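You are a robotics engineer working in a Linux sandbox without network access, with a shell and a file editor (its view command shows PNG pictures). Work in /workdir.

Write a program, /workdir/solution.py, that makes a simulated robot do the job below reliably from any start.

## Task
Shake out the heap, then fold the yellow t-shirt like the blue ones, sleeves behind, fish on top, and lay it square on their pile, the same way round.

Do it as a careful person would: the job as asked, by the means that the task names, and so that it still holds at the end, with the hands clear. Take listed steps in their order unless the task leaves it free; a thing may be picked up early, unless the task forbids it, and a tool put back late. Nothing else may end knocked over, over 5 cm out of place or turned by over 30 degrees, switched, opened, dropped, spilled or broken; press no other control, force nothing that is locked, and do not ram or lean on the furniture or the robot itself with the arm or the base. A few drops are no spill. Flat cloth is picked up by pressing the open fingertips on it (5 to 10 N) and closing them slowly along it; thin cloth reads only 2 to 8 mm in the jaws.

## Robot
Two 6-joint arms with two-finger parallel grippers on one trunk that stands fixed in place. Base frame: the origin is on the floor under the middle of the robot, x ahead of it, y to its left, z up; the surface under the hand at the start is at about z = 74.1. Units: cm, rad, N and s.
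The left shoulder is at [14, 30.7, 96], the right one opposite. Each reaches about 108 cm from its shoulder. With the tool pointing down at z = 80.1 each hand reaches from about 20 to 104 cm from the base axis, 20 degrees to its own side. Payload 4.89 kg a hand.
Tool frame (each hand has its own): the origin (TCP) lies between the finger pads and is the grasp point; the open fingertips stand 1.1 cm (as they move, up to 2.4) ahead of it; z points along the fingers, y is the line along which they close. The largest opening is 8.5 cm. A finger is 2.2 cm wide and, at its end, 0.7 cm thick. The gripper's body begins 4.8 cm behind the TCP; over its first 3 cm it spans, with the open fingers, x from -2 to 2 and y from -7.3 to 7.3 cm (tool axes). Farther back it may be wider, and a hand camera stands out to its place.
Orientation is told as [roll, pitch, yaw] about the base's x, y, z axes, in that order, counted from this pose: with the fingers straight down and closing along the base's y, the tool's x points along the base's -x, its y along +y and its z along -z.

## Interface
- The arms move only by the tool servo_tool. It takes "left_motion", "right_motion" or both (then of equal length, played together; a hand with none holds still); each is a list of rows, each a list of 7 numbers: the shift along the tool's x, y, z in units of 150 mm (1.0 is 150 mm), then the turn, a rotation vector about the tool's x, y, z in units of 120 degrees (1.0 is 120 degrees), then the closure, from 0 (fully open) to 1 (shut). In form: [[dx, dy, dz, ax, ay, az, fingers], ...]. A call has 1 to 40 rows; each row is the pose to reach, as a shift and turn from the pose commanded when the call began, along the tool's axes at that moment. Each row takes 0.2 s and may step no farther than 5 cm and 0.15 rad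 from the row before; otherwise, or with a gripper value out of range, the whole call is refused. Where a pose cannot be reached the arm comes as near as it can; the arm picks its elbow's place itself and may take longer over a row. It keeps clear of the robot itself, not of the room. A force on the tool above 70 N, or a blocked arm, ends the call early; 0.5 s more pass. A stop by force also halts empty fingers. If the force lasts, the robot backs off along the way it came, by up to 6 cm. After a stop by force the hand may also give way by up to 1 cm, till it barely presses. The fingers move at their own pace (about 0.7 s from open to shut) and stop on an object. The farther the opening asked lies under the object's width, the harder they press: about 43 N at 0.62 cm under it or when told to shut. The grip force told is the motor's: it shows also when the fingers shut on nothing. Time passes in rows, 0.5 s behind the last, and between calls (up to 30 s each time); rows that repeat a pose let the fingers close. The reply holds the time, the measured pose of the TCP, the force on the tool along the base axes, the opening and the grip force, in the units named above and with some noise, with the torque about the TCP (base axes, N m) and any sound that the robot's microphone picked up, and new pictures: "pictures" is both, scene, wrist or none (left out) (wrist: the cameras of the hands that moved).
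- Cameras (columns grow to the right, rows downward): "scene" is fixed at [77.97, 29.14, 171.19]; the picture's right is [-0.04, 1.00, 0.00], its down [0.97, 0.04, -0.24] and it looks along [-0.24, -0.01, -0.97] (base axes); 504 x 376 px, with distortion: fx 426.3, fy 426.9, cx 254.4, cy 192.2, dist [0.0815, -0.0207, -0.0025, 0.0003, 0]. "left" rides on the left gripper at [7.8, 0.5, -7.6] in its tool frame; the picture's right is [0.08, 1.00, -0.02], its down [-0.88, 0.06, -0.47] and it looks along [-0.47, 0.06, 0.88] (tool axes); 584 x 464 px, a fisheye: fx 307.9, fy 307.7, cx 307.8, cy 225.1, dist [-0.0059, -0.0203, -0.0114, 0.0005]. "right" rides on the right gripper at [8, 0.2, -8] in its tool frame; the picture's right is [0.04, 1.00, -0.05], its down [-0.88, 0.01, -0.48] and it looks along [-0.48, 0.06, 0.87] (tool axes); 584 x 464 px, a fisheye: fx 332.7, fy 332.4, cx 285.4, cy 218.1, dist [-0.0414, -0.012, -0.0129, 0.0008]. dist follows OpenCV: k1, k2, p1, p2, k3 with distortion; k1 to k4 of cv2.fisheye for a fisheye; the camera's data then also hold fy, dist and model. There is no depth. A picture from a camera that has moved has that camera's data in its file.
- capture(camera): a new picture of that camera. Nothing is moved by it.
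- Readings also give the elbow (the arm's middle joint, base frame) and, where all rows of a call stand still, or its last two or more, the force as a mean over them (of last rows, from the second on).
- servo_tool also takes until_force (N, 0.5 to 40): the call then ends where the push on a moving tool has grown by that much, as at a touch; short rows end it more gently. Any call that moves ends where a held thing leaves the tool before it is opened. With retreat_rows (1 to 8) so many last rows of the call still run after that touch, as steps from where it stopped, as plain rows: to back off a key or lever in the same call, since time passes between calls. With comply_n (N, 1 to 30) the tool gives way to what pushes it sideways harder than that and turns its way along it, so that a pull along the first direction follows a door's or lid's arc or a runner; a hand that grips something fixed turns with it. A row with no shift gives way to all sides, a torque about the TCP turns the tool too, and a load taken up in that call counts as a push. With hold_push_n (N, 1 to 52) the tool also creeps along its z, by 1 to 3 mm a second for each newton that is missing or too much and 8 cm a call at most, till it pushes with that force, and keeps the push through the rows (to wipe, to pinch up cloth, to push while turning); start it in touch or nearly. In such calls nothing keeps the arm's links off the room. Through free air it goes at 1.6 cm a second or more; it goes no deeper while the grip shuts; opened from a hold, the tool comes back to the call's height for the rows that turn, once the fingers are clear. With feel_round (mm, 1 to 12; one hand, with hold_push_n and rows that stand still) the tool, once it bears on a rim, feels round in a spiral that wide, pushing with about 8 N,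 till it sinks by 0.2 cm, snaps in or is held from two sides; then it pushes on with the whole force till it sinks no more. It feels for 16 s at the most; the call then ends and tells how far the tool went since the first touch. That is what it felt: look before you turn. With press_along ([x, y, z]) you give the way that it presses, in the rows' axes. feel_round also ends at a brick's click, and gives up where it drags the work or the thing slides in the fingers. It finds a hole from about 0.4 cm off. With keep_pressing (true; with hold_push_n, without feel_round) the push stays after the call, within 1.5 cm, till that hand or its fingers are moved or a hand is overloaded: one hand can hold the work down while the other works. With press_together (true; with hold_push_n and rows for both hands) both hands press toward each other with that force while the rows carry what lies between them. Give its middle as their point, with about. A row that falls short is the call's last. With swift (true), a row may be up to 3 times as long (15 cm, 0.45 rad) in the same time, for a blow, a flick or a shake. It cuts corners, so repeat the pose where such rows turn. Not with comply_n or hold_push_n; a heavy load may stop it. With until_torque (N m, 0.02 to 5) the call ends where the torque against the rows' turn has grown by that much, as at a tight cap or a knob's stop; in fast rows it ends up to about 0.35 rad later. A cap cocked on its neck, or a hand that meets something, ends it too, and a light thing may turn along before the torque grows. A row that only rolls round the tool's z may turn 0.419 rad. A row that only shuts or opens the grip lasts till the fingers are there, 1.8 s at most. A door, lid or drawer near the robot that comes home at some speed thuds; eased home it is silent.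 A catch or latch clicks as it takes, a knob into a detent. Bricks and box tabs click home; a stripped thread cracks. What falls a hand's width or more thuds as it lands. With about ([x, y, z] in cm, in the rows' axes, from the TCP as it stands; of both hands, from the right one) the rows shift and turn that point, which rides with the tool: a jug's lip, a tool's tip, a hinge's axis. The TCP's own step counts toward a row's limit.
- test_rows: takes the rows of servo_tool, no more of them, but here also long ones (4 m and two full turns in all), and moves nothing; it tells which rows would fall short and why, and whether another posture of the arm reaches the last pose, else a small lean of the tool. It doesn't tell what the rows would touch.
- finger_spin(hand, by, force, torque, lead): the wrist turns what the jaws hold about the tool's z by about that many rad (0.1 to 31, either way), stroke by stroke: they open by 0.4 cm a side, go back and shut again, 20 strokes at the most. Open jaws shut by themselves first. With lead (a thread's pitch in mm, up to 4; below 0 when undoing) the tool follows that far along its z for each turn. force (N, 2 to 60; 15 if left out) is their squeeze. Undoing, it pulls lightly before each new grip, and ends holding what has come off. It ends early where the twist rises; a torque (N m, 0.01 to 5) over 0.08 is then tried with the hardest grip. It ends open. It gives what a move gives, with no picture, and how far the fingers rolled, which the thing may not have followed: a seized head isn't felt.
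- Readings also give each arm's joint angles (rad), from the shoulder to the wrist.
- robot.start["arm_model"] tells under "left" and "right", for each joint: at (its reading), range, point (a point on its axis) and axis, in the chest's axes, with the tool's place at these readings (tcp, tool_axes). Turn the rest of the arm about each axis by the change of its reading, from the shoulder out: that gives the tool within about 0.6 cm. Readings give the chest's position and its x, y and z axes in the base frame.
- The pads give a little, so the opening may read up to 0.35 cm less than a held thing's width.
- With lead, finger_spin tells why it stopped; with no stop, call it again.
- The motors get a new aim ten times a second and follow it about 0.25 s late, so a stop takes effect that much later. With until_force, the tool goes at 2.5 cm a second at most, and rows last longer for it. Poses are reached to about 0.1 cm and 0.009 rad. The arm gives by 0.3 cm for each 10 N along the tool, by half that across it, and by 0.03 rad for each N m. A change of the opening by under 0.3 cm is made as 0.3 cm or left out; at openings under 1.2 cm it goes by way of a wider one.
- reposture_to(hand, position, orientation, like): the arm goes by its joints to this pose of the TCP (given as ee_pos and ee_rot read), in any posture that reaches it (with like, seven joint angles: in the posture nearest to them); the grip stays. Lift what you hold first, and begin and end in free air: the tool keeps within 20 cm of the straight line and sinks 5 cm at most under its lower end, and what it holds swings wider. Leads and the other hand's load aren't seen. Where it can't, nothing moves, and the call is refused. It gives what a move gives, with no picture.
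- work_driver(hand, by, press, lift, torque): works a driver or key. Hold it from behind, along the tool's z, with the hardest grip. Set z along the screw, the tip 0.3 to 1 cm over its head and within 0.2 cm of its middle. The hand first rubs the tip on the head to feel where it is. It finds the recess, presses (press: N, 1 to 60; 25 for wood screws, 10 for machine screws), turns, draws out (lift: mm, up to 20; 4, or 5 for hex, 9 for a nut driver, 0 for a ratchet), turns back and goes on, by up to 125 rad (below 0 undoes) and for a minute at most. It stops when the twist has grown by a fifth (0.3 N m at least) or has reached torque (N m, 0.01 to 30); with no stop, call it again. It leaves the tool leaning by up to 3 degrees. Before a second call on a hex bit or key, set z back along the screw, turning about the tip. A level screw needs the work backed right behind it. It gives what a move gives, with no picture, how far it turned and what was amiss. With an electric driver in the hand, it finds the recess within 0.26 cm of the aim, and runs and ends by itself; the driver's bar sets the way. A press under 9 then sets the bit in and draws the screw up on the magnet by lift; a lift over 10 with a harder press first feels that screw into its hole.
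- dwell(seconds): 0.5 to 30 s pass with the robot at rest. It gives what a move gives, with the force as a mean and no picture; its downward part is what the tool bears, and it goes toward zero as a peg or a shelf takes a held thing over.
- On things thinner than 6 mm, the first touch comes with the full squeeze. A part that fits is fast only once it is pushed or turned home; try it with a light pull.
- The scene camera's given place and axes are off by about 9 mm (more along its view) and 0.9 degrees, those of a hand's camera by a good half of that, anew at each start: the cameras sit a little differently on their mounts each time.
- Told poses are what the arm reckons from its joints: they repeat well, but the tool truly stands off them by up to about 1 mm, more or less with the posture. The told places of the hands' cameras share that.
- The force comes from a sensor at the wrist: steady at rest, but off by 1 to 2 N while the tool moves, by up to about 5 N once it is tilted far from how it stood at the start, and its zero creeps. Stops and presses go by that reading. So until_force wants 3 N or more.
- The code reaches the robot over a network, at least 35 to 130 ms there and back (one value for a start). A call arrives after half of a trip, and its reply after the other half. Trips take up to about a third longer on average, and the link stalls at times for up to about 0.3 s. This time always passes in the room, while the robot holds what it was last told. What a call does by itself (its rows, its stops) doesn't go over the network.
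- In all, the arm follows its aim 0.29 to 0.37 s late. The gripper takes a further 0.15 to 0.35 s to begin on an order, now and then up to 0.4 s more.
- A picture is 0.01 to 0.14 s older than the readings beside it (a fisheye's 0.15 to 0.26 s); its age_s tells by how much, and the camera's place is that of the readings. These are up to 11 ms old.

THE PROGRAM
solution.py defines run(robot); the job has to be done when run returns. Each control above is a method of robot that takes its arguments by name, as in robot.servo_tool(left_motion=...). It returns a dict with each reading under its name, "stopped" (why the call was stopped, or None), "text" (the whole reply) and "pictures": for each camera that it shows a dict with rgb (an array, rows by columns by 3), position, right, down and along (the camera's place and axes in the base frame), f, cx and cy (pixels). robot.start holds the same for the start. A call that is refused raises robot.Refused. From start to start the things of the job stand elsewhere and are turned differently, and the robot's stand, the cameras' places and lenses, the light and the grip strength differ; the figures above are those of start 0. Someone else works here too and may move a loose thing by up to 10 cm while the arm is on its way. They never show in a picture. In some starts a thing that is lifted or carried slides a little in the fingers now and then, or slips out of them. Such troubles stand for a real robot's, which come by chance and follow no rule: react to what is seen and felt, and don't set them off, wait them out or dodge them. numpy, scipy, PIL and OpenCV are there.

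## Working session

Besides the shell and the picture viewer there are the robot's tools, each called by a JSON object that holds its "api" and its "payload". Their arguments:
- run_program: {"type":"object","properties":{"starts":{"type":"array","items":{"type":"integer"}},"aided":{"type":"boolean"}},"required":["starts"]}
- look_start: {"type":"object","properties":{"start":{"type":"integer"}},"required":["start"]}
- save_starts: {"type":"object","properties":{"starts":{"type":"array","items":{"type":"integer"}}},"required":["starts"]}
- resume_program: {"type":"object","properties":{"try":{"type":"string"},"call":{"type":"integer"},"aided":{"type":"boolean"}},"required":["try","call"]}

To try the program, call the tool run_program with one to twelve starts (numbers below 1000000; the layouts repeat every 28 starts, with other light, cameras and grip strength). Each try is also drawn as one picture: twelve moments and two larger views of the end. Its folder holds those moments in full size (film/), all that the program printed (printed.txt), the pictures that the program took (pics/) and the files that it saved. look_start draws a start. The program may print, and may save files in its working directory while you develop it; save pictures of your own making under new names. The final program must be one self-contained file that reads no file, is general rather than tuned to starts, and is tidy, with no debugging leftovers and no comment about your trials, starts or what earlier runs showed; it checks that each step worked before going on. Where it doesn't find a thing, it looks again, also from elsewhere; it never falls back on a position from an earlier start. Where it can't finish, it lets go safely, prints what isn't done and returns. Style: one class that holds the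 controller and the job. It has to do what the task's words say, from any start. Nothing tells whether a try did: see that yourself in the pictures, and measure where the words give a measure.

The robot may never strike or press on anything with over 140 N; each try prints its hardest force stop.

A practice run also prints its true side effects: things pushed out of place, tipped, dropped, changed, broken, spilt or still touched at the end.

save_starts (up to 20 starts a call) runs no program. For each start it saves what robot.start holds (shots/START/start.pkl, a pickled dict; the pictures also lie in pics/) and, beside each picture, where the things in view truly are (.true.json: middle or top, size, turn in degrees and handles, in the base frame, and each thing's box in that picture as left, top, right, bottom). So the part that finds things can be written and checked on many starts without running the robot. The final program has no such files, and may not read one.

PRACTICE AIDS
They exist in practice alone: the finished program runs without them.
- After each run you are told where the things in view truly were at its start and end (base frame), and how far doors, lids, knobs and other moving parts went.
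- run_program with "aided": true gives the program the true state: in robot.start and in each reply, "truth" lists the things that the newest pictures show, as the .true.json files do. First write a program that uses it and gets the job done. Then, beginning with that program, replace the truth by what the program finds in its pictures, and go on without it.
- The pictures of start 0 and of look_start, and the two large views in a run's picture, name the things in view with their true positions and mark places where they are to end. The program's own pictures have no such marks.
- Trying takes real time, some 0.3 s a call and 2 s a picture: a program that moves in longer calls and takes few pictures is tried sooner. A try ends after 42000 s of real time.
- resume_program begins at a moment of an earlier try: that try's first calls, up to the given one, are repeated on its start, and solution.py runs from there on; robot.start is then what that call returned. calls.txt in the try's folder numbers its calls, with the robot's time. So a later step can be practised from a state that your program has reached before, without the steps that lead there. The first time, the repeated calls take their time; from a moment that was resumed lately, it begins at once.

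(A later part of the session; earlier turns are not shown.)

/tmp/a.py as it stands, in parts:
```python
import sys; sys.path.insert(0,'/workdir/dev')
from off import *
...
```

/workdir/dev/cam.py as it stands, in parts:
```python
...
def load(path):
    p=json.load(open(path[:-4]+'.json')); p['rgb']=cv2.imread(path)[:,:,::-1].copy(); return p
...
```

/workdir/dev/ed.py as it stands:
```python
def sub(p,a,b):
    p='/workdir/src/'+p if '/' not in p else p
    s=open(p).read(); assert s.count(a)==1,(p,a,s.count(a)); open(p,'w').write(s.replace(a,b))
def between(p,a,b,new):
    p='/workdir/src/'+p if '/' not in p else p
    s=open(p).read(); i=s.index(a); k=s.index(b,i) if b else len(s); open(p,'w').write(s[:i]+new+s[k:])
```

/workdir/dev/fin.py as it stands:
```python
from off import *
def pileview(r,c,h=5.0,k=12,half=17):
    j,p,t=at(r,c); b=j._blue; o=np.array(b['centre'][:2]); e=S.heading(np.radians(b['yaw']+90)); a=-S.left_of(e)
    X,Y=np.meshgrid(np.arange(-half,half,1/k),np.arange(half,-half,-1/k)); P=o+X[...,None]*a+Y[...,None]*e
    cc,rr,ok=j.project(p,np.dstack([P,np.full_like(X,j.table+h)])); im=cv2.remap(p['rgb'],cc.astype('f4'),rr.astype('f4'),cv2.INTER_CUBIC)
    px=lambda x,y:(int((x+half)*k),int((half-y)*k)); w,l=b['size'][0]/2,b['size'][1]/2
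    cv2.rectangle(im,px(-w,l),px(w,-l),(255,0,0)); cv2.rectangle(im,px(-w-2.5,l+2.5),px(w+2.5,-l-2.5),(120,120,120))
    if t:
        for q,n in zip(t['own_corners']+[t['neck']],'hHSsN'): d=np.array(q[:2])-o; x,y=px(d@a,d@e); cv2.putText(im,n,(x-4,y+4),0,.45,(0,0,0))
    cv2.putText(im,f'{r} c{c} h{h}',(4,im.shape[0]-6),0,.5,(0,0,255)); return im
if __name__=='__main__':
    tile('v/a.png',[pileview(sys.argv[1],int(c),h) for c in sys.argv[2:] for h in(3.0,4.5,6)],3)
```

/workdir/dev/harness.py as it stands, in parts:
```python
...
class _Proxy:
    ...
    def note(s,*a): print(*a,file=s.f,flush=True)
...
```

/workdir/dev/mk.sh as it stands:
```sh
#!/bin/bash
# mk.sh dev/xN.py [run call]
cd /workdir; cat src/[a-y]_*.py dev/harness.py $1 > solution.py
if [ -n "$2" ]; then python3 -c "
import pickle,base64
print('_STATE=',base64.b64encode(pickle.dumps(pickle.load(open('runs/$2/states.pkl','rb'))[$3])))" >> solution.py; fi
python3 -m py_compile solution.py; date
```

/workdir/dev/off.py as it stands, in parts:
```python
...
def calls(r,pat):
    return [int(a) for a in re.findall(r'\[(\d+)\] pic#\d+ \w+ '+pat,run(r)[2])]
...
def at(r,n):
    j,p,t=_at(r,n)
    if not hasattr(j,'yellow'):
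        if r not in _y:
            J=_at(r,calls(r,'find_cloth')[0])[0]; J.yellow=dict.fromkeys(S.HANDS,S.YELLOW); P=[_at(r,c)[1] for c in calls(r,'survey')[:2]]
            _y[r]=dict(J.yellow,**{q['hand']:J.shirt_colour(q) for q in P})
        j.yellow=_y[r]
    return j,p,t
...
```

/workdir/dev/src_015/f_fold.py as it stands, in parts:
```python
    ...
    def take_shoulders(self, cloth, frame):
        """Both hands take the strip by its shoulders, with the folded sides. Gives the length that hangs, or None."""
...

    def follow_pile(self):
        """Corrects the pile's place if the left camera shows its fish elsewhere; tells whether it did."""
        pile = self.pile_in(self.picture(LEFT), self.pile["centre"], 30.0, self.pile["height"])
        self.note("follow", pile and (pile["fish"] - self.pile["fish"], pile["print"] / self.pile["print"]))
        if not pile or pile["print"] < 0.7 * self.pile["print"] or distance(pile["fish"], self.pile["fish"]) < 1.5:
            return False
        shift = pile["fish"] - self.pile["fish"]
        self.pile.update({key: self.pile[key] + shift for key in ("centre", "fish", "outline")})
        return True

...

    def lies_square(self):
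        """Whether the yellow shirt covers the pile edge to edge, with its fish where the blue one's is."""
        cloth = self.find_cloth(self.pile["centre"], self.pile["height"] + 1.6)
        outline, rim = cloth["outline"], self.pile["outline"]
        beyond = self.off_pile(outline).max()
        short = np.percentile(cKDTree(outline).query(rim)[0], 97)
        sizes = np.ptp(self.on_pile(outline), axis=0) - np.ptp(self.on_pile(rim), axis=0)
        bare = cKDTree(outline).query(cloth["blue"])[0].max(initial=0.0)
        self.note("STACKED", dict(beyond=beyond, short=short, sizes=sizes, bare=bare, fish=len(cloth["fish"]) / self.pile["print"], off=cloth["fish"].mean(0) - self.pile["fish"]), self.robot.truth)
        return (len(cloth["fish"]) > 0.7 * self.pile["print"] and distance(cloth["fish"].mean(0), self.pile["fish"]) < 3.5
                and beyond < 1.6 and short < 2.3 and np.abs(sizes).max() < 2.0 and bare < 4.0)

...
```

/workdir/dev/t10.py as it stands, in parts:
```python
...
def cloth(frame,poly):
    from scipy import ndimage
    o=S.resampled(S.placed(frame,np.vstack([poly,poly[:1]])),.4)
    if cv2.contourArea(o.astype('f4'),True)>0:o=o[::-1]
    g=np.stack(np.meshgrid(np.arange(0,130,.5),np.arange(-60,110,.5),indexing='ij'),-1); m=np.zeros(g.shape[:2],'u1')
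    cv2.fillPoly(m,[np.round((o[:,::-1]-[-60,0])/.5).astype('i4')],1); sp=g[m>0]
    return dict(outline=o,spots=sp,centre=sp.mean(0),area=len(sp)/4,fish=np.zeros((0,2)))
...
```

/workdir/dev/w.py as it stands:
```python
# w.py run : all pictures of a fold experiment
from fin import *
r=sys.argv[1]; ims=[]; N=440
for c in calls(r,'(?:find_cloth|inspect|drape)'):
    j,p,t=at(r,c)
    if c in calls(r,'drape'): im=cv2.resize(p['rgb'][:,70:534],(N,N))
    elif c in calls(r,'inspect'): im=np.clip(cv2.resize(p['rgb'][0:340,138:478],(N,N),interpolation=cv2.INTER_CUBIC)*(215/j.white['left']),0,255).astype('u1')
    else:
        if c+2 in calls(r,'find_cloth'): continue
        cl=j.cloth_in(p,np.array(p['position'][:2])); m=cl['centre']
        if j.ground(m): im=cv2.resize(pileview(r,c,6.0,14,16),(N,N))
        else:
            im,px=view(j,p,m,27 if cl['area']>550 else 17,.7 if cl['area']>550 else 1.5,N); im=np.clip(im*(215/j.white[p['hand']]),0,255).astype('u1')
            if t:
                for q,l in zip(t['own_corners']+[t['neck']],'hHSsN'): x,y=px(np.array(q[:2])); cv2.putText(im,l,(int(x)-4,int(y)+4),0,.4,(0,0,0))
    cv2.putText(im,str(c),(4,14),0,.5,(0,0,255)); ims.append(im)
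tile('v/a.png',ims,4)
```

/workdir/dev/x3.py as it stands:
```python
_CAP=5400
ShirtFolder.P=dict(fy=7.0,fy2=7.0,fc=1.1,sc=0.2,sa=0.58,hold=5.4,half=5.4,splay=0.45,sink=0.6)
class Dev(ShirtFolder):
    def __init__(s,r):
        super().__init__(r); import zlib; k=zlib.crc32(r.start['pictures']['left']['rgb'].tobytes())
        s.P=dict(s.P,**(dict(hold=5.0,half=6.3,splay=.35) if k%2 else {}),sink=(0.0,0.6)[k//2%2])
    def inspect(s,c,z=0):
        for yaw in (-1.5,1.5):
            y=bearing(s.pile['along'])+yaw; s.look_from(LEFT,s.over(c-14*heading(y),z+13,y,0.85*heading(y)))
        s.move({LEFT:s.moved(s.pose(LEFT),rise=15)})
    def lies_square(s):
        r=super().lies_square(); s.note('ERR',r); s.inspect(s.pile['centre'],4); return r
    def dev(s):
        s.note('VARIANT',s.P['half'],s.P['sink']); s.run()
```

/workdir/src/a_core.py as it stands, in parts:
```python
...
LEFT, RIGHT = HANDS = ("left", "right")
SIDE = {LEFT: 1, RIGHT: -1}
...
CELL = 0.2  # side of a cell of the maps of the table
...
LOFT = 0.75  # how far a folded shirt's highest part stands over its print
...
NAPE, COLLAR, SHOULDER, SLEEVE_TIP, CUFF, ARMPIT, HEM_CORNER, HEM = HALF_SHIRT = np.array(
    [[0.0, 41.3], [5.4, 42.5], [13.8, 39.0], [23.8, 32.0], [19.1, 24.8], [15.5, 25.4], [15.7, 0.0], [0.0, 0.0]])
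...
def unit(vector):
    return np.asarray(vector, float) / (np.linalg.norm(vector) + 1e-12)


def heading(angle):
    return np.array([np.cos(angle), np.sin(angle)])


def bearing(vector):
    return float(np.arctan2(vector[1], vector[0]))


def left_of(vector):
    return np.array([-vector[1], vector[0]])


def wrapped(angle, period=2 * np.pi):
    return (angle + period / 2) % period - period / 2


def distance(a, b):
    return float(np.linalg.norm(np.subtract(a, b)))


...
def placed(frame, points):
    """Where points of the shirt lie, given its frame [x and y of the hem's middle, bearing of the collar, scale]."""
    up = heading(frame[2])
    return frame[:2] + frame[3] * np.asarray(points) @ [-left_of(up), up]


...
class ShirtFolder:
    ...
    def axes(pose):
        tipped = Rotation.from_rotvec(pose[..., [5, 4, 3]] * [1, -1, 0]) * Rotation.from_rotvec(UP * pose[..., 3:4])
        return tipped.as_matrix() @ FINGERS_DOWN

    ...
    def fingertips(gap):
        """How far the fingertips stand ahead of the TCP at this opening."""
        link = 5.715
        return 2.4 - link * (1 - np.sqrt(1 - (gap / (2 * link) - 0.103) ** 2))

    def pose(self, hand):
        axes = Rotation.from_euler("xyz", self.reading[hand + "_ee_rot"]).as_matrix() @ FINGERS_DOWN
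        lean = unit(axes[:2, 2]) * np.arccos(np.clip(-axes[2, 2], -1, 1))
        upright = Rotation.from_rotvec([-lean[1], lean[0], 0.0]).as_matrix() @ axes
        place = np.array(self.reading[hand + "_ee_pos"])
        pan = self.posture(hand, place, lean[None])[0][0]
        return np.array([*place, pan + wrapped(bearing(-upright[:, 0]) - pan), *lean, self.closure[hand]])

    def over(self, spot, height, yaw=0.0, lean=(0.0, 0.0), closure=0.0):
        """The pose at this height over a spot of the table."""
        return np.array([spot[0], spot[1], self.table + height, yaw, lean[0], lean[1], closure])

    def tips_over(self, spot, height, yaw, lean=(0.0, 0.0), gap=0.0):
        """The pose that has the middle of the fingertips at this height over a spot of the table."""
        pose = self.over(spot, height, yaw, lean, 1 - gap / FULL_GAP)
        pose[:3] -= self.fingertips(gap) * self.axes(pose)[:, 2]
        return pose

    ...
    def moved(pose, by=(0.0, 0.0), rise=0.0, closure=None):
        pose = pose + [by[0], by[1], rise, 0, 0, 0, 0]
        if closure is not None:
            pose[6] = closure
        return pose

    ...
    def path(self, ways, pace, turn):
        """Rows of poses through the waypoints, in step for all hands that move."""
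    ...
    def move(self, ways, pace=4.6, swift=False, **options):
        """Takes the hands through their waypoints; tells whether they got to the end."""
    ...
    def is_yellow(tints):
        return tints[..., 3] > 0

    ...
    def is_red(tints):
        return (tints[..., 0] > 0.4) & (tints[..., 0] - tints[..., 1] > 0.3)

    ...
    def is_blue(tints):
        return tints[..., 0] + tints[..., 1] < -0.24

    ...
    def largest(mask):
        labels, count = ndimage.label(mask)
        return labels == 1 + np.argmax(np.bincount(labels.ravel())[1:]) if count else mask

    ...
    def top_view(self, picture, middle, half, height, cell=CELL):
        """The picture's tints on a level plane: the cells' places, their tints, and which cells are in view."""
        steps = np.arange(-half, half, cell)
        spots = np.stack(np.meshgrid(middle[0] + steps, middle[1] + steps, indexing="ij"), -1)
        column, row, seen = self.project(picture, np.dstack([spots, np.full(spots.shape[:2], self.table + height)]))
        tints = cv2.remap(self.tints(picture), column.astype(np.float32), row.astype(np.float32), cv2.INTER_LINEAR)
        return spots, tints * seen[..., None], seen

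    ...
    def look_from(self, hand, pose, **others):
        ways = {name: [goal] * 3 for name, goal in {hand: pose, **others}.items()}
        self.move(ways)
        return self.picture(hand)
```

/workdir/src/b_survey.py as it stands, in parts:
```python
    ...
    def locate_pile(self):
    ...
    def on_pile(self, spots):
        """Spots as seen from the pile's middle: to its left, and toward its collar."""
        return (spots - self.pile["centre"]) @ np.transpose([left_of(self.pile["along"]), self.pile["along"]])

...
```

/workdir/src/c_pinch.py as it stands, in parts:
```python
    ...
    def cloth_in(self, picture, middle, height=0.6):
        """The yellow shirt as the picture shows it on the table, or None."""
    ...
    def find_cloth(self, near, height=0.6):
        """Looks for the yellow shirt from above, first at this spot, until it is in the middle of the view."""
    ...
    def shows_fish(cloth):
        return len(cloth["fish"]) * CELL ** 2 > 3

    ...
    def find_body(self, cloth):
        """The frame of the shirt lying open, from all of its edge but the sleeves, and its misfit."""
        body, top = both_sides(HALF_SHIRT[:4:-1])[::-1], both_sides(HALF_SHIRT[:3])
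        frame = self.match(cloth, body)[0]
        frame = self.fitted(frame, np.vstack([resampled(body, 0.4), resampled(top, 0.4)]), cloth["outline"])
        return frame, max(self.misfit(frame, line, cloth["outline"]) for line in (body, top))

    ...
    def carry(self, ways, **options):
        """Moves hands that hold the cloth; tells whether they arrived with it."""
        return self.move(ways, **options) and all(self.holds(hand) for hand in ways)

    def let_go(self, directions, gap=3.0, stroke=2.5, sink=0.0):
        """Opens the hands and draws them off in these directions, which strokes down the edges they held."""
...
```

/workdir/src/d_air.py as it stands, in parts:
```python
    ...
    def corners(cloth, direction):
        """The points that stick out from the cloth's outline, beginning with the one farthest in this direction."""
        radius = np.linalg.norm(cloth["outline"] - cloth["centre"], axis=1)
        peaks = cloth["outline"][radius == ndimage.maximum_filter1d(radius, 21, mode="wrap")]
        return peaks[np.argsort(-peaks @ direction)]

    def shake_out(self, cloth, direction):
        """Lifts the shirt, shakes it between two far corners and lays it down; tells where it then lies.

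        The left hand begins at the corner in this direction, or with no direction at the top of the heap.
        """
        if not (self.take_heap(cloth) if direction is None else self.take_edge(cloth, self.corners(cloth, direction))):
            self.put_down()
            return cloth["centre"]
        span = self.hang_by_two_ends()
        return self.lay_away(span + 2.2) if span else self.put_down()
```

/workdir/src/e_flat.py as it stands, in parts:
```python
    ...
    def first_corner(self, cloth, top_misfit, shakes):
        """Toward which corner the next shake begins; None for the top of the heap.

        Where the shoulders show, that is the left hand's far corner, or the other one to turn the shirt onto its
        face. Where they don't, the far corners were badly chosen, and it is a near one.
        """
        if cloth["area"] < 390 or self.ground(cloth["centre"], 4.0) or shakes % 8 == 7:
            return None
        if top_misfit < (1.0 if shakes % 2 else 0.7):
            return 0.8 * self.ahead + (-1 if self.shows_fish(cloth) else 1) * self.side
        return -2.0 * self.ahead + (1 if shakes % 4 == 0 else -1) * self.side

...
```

View /workdir/v/a.png

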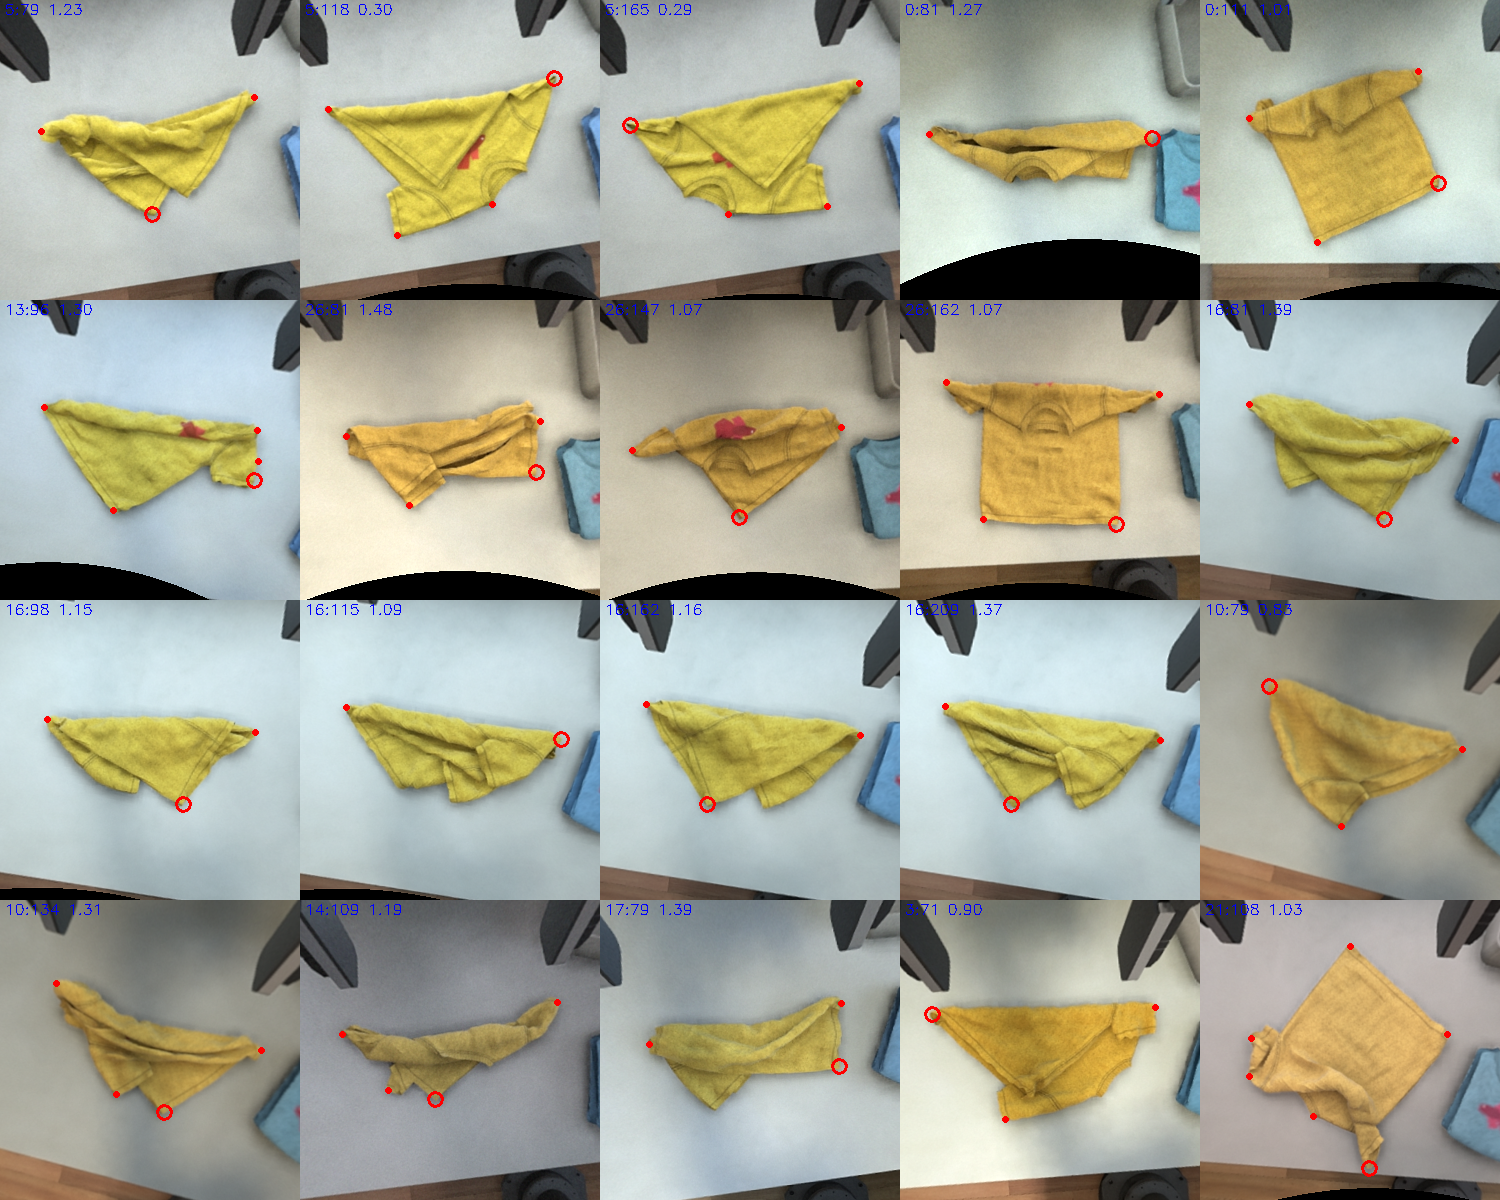

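```bash
cd /workdir && cat > /tmp/e.py <<'E'
import sys; sys.path.insert(0,'/workdir/dev')
from ed import *
between('d_air.py','        """The points that stick out from','    def shake_out','''        """The sharp corners of the cloth's outline, beginning with the one farthest in this direction."""
        points = cloth["outline"] @ [1, 1j]
        turns = np.angle((points - np.roll(points, 8)) / (np.roll(points, -8) - points))
        sharp = (turns == ndimage.maximum_filter1d(turns, 25, mode="wrap")) & (turns >= min(0.85, turns.max()))
        return sorted(cloth["outline"][sharp], key=lambda corner: -corner @ direction)

''')
sub('e_flat.py','return -2.0 * self.ahead','return -2.2 * self.ahead')
sub('c_pinch.py','* CELL ** 2 > 3','* CELL ** 2 > 0.6')
E
python3 /tmp/e.py && dev/mk.sh dev/x3.py && python3 /tmp/a.py >/dev/null; cat > /tmp/b.py <<'E'
import sys; sys.path.insert(0,'/workdir/dev')
from off import *
from scipy import ndimage
for r in sorted(glob.glob('runs/015*'))+['runs/010_start6','runs/010_start15','runs/010_start19','runs/010_start2','runs/010_start9','runs/010_start18']:
    j,p,t=at(r,calls(r,'locate_pile')[1]); sp,ti,_=j.top_view(p,j.pile['centre'],8,3.5)
    f=lambda m:np.median(ti[ndimage.binary_erosion(m,iterations=2)],0)[:3].astype(float).round(2).tolist()
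    o=[r[5:],round(float(j.yellow['left'][1]),2),'fish',f(j.is_red(ti)),'blue',f(j.is_blue(ti)),np.percentile((ti[...,0]+ti[...,1])[~ndimage.binary_dilation(j.is_red(ti),iterations=6)],97).round(2)]
    j2,p,_=at(r,calls(r,'survey')[1]); sp,ti,_=j.top_view(p,j.pile['centre'],7,3.5); o+=['R',f(j.is_red(ti)),f(j.is_blue(ti))]
    A=[]
    for c in calls(r,'find_cloth<spread')[:7]:
        j,p,t=at(r,c); cl=j.cloth_in(p,np.array(p['position'][:2])); A.append(round(len(cl['fish'])*.04,1))
    print(*o,A)
E
python3 /tmp/b.py
```

```text
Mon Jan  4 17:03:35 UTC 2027
015_start0 0.7 fish [1.0, -0.46, -1.2] blue [-0.37, -0.16, -0.37] -0.48 R [0.93, -0.46, -1.05] [-0.33, -0.15, -0.24] [0.0, 0.0, 0.0, 5.0, 0.0, 38.6, 0.0]
015_start10 0.59 fish [0.86, -0.34, -1.12] blue [-0.31, -0.2, -0.41] 0.03 R [0.88, -0.25, -0.92] [-0.28, -0.22, -0.16] [0.0, 0.0, 0.0, 0.0, 0.0, 0.0, 36.8]
015_start13 0.79 fish [0.88, -0.11, -1.09] blue [-0.28, -0.25, -0.39] 0.03 R [0.84, -0.19, -0.92] [-0.28, -0.22, -0.19] [0.0, 3.2, 9.8, 9.4, 16.6, 0.0, 0.0]
015_start14 0.52 fish [0.76, -0.24, -0.91] blue [-0.27, -0.16, -0.23] -0.39 R [0.89, -0.31, -0.84] [-0.33, -0.18, -0.05] [6.7, 0.0, 0.0, 27.5, 0.0, 0.0]
015_start16 0.82 fish [0.92, -0.22, -1.06] blue [-0.32, -0.22, -0.28] -0.17 R [0.87, -0.07, -0.99] [-0.28, -0.27, -0.27] [0.0, 0.0, 0.0, 0.0, 0.0, 0.0, 0.0]
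015_start17 0.6 fish [0.83, -0.17, -1.02] blue [-0.26, -0.18, -0.28] -0.36 R [0.8, -0.29, -1.02] [-0.28, -0.16, -0.27] [0.0, 0.0, 0.0, 0.0, 0.0]
015_start20 0.84 fish [0.88, -0.11, -1.1] blue [-0.29, -0.25, -0.37] -0.39 R [0.91, -0.22, -0.96] [-0.3, -0.22, -0.19] [1.1, 29.5, 0.0, 0.0, 0.0, 33.0, 36.2]
015_start21 0.48 fish [0.75, -0.33, -0.93] blue [-0.29, -0.13, -0.23] -0.03 R [0.84, -0.41, -0.77] [-0.3, -0.12, -0.01] [0.0, 33.6, 0.0, 0.0, 0.0, 0.0, 0.0]
015_start26 0.62 fish [0.88, -0.34, -1.2] blue [-0.29, -0.17, -0.43] -0.42 R [0.97, -0.47, -1.01] [-0.34, -0.16, -0.15] [0.0, 0.0, 0.0, 32.5, 30.5, 31.0, 0.0]
015_start27 0.57 fish [0.87, -0.32, -1.1] blue [-0.29, -0.16, -0.35] -0.09 R [0.81, -0.31, -0.86] [-0.29, -0.15, -0.14] [17.2, 31.8, 0.0, 0.0, 0.0]
015_start3 0.83 fish [1.09, -0.45, -1.28] blue [-0.36, -0.22, -0.45] -0.13 R [0.99, -0.36, -1.1] [-0.32, -0.22, -0.27] [0.0, 0.0, 0.0, 0.0, 0.0]
015_start5 0.85 fish [0.86, -0.04, -0.92] blue [-0.27, -0.27, -0.22] -0.49 R [0.87, -0.0, -0.79] [-0.27, -0.27, -0.08] [0.0, 0.0, 8.6, 2.9, 3.1]
010_start6 0.74 fish [0.78, -0.04, -1.12] blue [-0.24, -0.26, -0.47] -0.42 R [0.82, -0.08, -1.09] [-0.25, -0.25, -0.39] [0.0, 0.0, 0.0, 0.0, 5.4, 0.0, 0.0]
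010_start15 0.6 fish [0.87, -0.31, -1.13] blue [-0.31, -0.14, -0.35] -0.41 R [0.76, -0.22, -0.92] [-0.27, -0.17, -0.21] [0.0, 0.0, 0.0, 0.0, 0.5, 34.4, 0.0]
010_start19 0.71 fish [0.98, -0.44, -1.14] blue [-0.37, -0.17, -0.31] -0.49 R [0.9, -0.4, -0.93] [-0.33, -0.14, -0.14] [0.0, 35.0, 0.0, 0.0, 14.7, 0.0, 0.0]
010_start2 1.0 fish [0.91, 0.01, -1.21] blue [-0.29, -0.28, -0.48] -0.16 R [0.76, -0.04, -1.08] [-0.24, -0.23, -0.42] [0.0, 23.6, 0.0, 0.0, 0.0]
010_start9 0.78 fish [0.78, 0.01, -0.95] blue [-0.22, -0.26, -0.29] -0.28 R [0.8, -0.05, -1.0] [-0.25, -0.26, -0.3] [0.0, 0.0, 9.0, 0.0, 0.0, 25.5, 0.0]
010_start18 0.79 fish [0.86, -0.13, -0.95] blue [-0.27, -0.23, -0.23] -0.11 R [0.83, -0.23, -0.86] [-0.28, -0.21, -0.09] [0.0, 0.0, 0.0, 49.6, 43.2, 44.6, 44.2]
```

View /workdir/v/a.png

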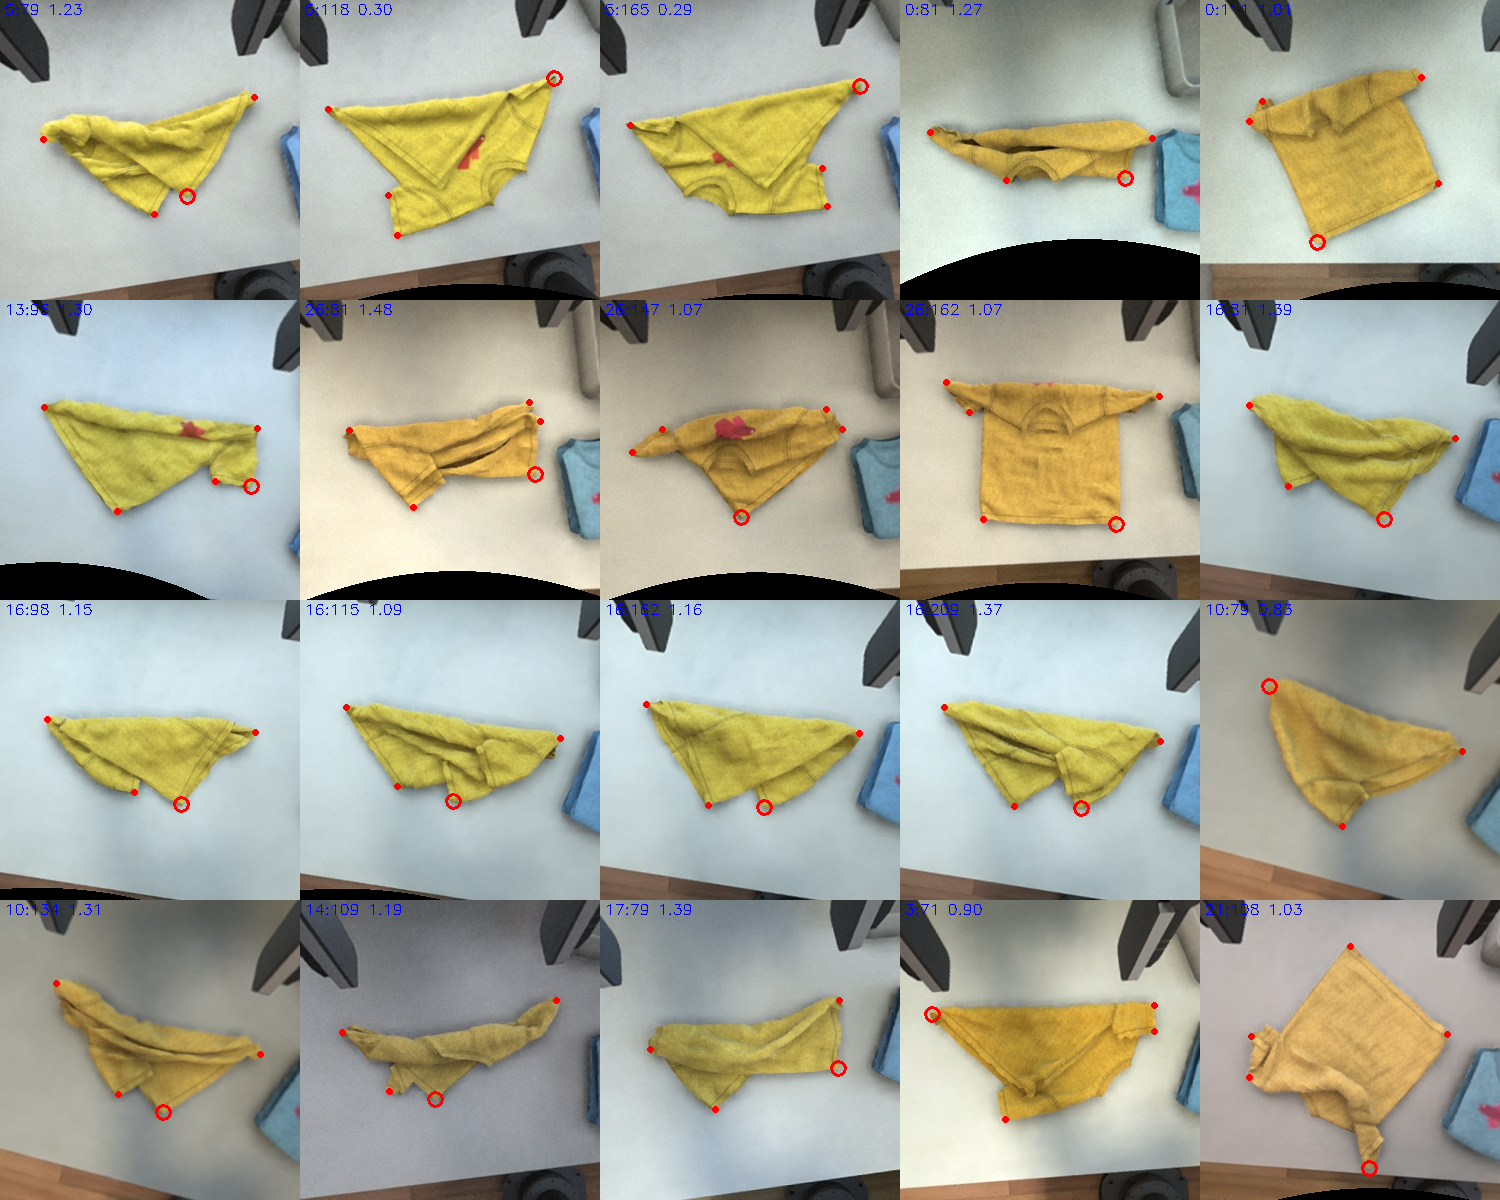

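```bash
cd /workdir && cat > /tmp/e.py <<'E'
import sys; sys.path.insert(0,'/workdir/dev')
from ed import *
sub('e_flat.py','(1 if shakes % 4 == 0 else -1)','(1 if shakes % 3 == 1 else -1)')
between('f_fold.py','    def follow_pile(','    def lies_square','''    def follow_pile(self, picture):
        """Corrects the pile's place if the picture shows its fish elsewhere; tells whether it did."""
        spots, tints, _ = self.top_view(picture, self.pile["fish"], 17.0, self.pile["height"] - LOFT - 0.7)
        fish = self.largest(self.is_red(tints))
        rim = ndimage.binary_dilation(fish, iterations=6) & ~ndimage.binary_dilation(fish, iterations=3)
        if fish.sum() < 0.7 * self.pile["print"] or self.is_blue(tints)[rim].mean() < 0.6:
            return False
        shift = spots[fish].mean(0) - self.pile["fish"]
        self.note("follow", shift)
        if np.linalg.norm(shift) < 1.8:
            return False
        self.pile.update({key: self.pile[key] + shift for key in ("centre", "fish", "outline")})
        return True

    def hem_offset(self, pictures):
        """How far the hem of the strip that hangs over the pile has swung to the right."""
        reaches = {}
        for hand, picture in pictures.items():
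            spots, tints, _ = self.top_view(picture, self.pile["centre"], 25.0, self.pile["height"] + 2.0)
            hem = self.on_pile(spots[self.largest(self.is_yellow(tints))])
            reaches[hand] = min((SIDE[hand] * hem[:, 0]).max(initial=3.0), 0.41 * self.pile["width"])
            self.note("reach", hand, (SIDE[hand] * hem[:, 0]).max(initial=3.0))
        return reaches[RIGHT] - reaches[LEFT]

    def drape(self, hang):
        """Lays the lower half of the held strip on the pile, and folds the upper half back over it, face up.

        A station tells how far along and how high the fingertips are, and how upright the cloth is at them. While it
        hangs, the fingers tip toward the shirt's back, which helps the sleeves to stay on it.
        """
        poses = {hand: self.pose(hand) for hand in HANDS}
        tips = {hand: (pose[:3] + self.fingertips(0.0) * self.axes(pose)[:, 2])[:2] for hand, pose in poses.items()}
        half = distance(tips[LEFT], tips[RIGHT]) / 2 + 0.25
        length = self.pile["length"]
        upper = length - self.P["hold"]
        lower = hang - upper
        lead = 0.0  # how much more the left hand draws the strip, and the right one less, for it to hang plumb

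        def ways(origin, along, ground, stations):
            turn = wrapped(bearing(left_of(along)) - bearing(tips[LEFT] - tips[RIGHT]))
            return {hand: [self.tips_over(origin + (by + side * lead * (1 - upright)) * along + side * half * left_of(along),
                                          ground + height + side * lead * upright, poses[hand][3] + turn,
                                          self.P["tip"] * upright * along - side * (self.P["splay"] + 0.05) * left_of(along))
                           for by, height, upright in stations] for hand, side in SIDE.items()}

        def over_pile(*stations):
            along = self.pile["along"]
            return self.carry(ways(self.pile["centre"] - length / 2 * along, along, self.pile["height"], stations))

        lift = ((-1.0, 9.0, 0.7), (1.0, 24.0, 1.0), (10.0, hang + 8.0, 1.0))
        if not self.carry(ways((tips[LEFT] + tips[RIGHT]) / 2, left_of(unit(tips[RIGHT] - tips[LEFT])), 0.0, lift)):
            return False
        for _ in range(3):
            if not over_pile((lower - 5.5, hang + 3.5, 1.0), (lower - 5.5, hang + 2.5, 1.0)):
                return False
            pictures = {hand: self.picture(hand) for hand in HANDS}
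            offset = self.hem_offset(pictures)
            lead = np.clip(lead + offset * half / hang, -0.7, 0.7)
            self.note("plumb", offset, lead)
            if not self.follow_pile(pictures[LEFT]) and abs(offset) < 0.7:
                break
        if not over_pile((lower - 7.6, hang, 1.0), (lower - 16.0, hang - 6.0, 1.0), (-6.0, upper + 6.7, 1.0),
                         (-6.0, upper + 4.7, 1.0), (-2.0, upper - 0.3, 0.7), (0.33 * upper, 0.53 * upper, 0.35),
                         (upper - 4.0, 4.0, 0.0), (upper + 0.5, 2.0, 0.0)):
            return False
        self.let_go(dict.fromkeys(HANDS, self.pile["along"]), stroke=5.5, sink=self.P["sink"])
        return True

''')
E
python3 /tmp/e.py; cat > dev/x4.py <<'E'
_CAP=5400
ShirtFolder.P=dict(fy=7.0,fy2=7.0,fc=1.1,sc=0.2,sa=0.58,hold=5.4,half=5.4,splay=0.45,sink=0.6,tip=.3)
class Dev(ShirtFolder):
    def inspect(s,c,z=0):
        for yaw in (-1.5,1.5):
            y=bearing(s.pile['along'])+yaw; s.look_from(LEFT,s.over(c-14*heading(y),z+13,y,0.85*heading(y)))
        s.move({LEFT:s.moved(s.pose(LEFT),rise=15)})
    def tell(s,w):
        t=s.robot.truth; s.note('ERR',w,'top',t['top_z']-s.table,'centre',t['centre'][2]-s.table)
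    def dev(s):
        s.P=ShirtFolder.P
        s.yellow={LEFT:np.array([.17,.79,-.3]),RIGHT:np.array([.16,.66,-.25])}; s.pile['height']=4.2
        s.locate_pile(); frame=s.frame
        cloth=s.find_cloth(placed(frame,NAPE/2),1.0); s.tell('strip')
        s.drape(s.take_shoulders(cloth,frame)); s.lies_square(); s.tell('draped'); s.inspect(s.pile['centre'],4)
        e=s.pile['along']; yaw=bearing(e)
        for h in (2.2,1.5):
            way=[]
            for y in (7.5,3.5,-.5,-8.5):
                for x in (-4,4):
                    c=s.pile['centre']+y*e+x*left_of(e)
                    way+=[s.tips_over(c,4.2+z,yaw,gap=4.0) for z in (5.5,h+1,h,h,5.5)]
            s.move({LEFT:way}); s.lies_square(); s.tell('patted')
        s.inspect(s.pile['centre'],4)
E
cat dev/x5.py; python3 -c "
import pickle; s=pickle.load(open('runs/012_start18/states.pkl','rb')); print(s[26].keys())"
```

```text
ShirtFolder.P=dict(fy=7.0,fy2=7.0,fc=1.3,sc=0.2,sa=0.58,hem=5.8,back=0.12,hold=7.3)
class Dev(ShirtFolder):
    def inspect(s,c,z=0):
        for yaw in (0.0,-1.5,1.5):
            y=bearing(s.ahead)+yaw; s.look_from(LEFT,s.over(c-14*heading(y),z+19,y,0.25*heading(y)))
    def drape(s,cloth,strip,hold=5.0,half=6.3,cuts=(0,1,3,6,10,14)):
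        up,length=strip['along'],strip['length']
        across=left_of(up)*np.sign(left_of(up)@s.side)
        fr=np.array([*strip['centre']+(length/2-hold)*up,bearing(up),1.0])
        xs={h:SIDE[h]*(s.edge(cloth,fr,[0,0],[SIDE[h],0])-2.4) for h in HANDS}; mid=(xs[LEFT]+xs[RIGHT])/2
        roots={h:placed(fr,[mid+SIDE[h]*half,0]) for h in HANDS}
        grips=s.pair_grips(roots,-up,hold+.8,.6); s.note(grips)
        if not s.pinch(grips): return
        hang=length-hold; along=s.pile['along']; turn=wrapped(bearing(left_of(along))-bearing(across)); ways={}
        for h,g in grips.items():
            ways[h]=[s.tips_over(roots[h]-b*up,z,g['yaw'],g['lean']-0.3*up) for b,z in ((-2,9),(0,24),(10,hang+7))]
            ways[h]+=[s.tips_over(s.pile['centre']+y*along+SIDE[h]*(half+.2)*left_of(along),s.pile['height']+z,g['yaw']+turn,-1.15*SPLAY*SIDE[h]*left_of(along)+k*along)
                for y,z,k in ((4,hang+4,.3),(4,hang+3,.3),(4,hang+2,.3),(3,hang,.3),(-5,hang-6,.3),(-14.5,hang-14,.3),(-14.5,hang-16,.3),(-11,hang-21,.2),(-4,9.,.1),(2.5,4.,0),(7.2,2.2,0))]
        for a,b in zip(cuts,cuts[1:]):
            s.carry({h:ways[h][a:b] for h in HANDS}); s.picture(LEFT); t=s.robot.truth; s.picture(RIGHT); t=t or s.robot.truth
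            if t: P=np.array(t['own_corners']+[t['neck']]); s.note('ERR',np.c_[s.on_pile(P[:,:2]),P[:,2]-s.table-4.2].round(1).tolist())
        s.let_go(dict.fromkeys(HANDS,along),gap=3.0,stroke=5.5)
    def dev(s):
        c=s.find_cloth(s.pose(LEFT)[:2]-3*s.ahead)
        s.drape(c,s.packet_of(c,heading(2.66))); s.move({RIGHT:s.rest_pose()}); s.inspect(s.pile['centre'],4)
        c=s.find_cloth(s.pile['centre'],5.2); s.note('STACKED',s.packet_of(c,s.pile['along']),s.robot.truth)
dict_keys(['closure', 'base', 'table', 'white', 'mount_error', 'origin', 'ahead', 'side', 'pile', 'obstacles', 'hold', 'middle', '_truth', '_blue', '_pic', '_reading'])
```

```bash
cd /workdir && dev/mk.sh dev/x3.py && python3 - <<'E'
import sys; sys.path.insert(0,'/workdir/dev')
from off import *
j,p,t=at('010_start18',calls('010_start18','find_cloth')[3] if 0 else 63)
fr=j.find_body(j.cloth_in(p,np.array(p['position'][:2])))
print(fr)
s=open('dev/x4.py').read().replace('frame=s.frame',f'frame=np.array({fr[0].tolist()})'); open('dev/x4.py','w').write(s)
E
dev/mk.sh dev/x4.py 012_start18 26
```

```text
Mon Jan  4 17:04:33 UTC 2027
(array([93.25921106, 27.92768492,  2.67001034,  1.01313025]), np.float64(0.25124476875674645))
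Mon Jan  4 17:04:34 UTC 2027
```

{"api": "resume_program", "payload": {"try": "012_start18", "call": 89, "aided": true}}

```text
start 18: the program ran to its end; ended at 287 s after 38 calls; force stops 0; side effects: none; picture: runs/016_start18/film.png
truly, at the start (base frame, cm): yellow t-shirt middle [75.4, 28.0, 77.2], its own corners (two of the hem, then the upper outer ends) [[82.3, 27.3, 74.0], [76.7, 28.0, 74.0], [73.6, 37.6, 73.9], [80.5, 19.3, 74.4]], the middle of its top edge [66.5, 29.5, 74.0], 21% lying open; folded blue t-shirt middle [75.7, -1.3, 77.0], turned -62.0 degrees; folded blue t-shirt middle [76.3, -0.8, 74.8], turned -65.0 degrees
truly, at the end (base frame, cm): yellow t-shirt middle [74.7, -1.3, 79.2], its own corners (two of the hem, then the upper outer ends) [[80.5, 3.3, 78.1], [83.1, 0.3, 78.9], [75.5, 3.8, 80.3], [75.8, 1.6, 79.5]], the middle of its top edge [85.0, 3.8, 78.2], 28% lying open; folded blue t-shirt middle [75.7, -1.3, 77.0], turned -62.0 degrees; folded blue t-shirt middle [76.3, -0.8, 74.8], turned -65.0 degrees; sewing basket middle [104.8, -12.5, 77.3], turned 82.0 degrees
```

```bash
cd /workdir; grep -E "ERR|plumb|reach|follow|STOP|TEXT|File|Error|drape" runs/016_start18/log.txt | cut -c1-250; grep -o "STACKED[^}]*}" runs/016_start18/log.txt | sed -E 's/np.float64//g; s/([0-9]\.[0-9]{2})[0-9]+/\1/g'; python3 dev/w.py 016_start18
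```

```text
ERR strip top 3.5539984646274405 centre 0.8539984646274377
[7] drape<dev rows=12 t=212.7 real=101 | l [71.0, 46.9, 121.1] Fz -0.2 gap 0.42 | r [65.2, 34.6, 121.0] Fz 0.6 gap 0.42 
[8] over_pile<drape rows=11 t=215.7 real=140 | l [74.8, 6.0, 119.6] Fz 0.7 gap 0.42 | r [81.3, -6.0, 119.6] Fz 0.0 gap 0.42 
[9] pic#3 left drape<dev ([[81.9, -0.7, 79.9], [83.5, 0.1, 79.8], [76.7, 4.5, 112.9], [79.5, 8.3, 110.5]], [77.5, -0.2, 116.9], 0.09)
[10] pic#4 right drape<dev ([[81.8, 0.1, 79.8], [83.5, 0.8, 79.9], [76.8, 4.6, 112.9], [79.5, 8.5, 110.5]], [77.5, -0.1, 116.9], 0.09)
reach left 5.976470183535499
reach right 8.035294724696591
plumb 1.6977652755553638 0.2601074612143804
follow [-0.33552492 -0.4349947 ]
[11] over_pile<drape rows=2 t=218.1 real=176 | l [74.9, 6.2, 120.1] Fz -0.5 gap 0.42 | r [81.4, -5.9, 119.5] Fz -0.6 gap 0.42 
[12] pic#5 left drape<dev ([[81.2, 0.9, 79.9], [82.6, 1.6, 79.9], [76.7, 4.7, 113.2], [79.9, 8.5, 110.9]], [77.5, 0.0, 117.1], 0.08)
[13] pic#6 right drape<dev ([[81.3, 0.8, 80.0], [82.7, 1.4, 79.9], [76.7, 4.7, 113.2], [80.0, 8.5, 111.0]], [77.5, 0.0, 117.1], 0.08)
reach left 5.976470183535499
reach right 6.952941750958083
plumb 0.9764715674225846 0.4097085539020796
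follow [-0.35783898 -0.54152542]
[14] over_pile<drape rows=2 t=219.6 real=199 | l [74.9, 6.1, 120.1] Fz 0.1 gap 0.42 | r [81.2, -5.9, 119.3] Fz -0.1 gap 0.42 
[15] pic#7 left drape<dev ([[80.6, 1.2, 79.9], [82.2, 1.8, 79.7], [76.6, 4.6, 113.2], [79.9, 8.5, 111.0]], [77.4, -0.1, 117.0], 0.08)
[16] pic#8 right drape<dev ([[80.9, 0.9, 79.9], [82.4, 1.6, 79.7], [76.6, 4.6, 113.2], [79.9, 8.4, 111.0]], [77.4, -0.1, 117.0], 0.08)
reach left 5.894117269106422
reach right 6.6705887574497575
plumb 0.7764714883433355 0.5286684775418597
follow [-0.37245763 -0.53877119]
[17] over_pile<drape rows=18 t=224.4 real=278 | l [78.3, 8.0, 82.1] Fz 2.0 gap 0.42 | r [84.0, -4.5, 82.1] Fz 1.3 gap 0.42 
[18] let_go<drape rows=10 t=227.3 real=317 | l [84.0, 11.1, 94.1] Fz -0.5 gap 3.0 | r [89.7, -1.5, 94.0] Fz -0.4 gap 3.0 
ERR draped top 7.853998464627438 centre 5.5539984646274405
ERR patted top 7.653998464627449 centre 5.5539984646274405
ERR patted top 7.5539984646274405 centre 5.453998464627446
STACKED {'beyond': (0.25), 'short': (0.80), 'sizes': array([-0.65 ,  0.44]), 'bare': (0.0), 'fish': (0.75), 'off': array([0.56, 0.88])}
STACKED {'beyond': (0.31), 'short': (0.74), 'sizes': array([-0.51,  0.46]), 'bare': (0.0), 'fish': (0.76), 'off': array([0.47, 0.95])}
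STACKED {'beyond': (0.34), 'short': (0.71), 'sizes': array([-0.27,  0.68]), 'bare': (0.0), 'fish': (0.77), 'off': array([0.47, 1.14])}
```

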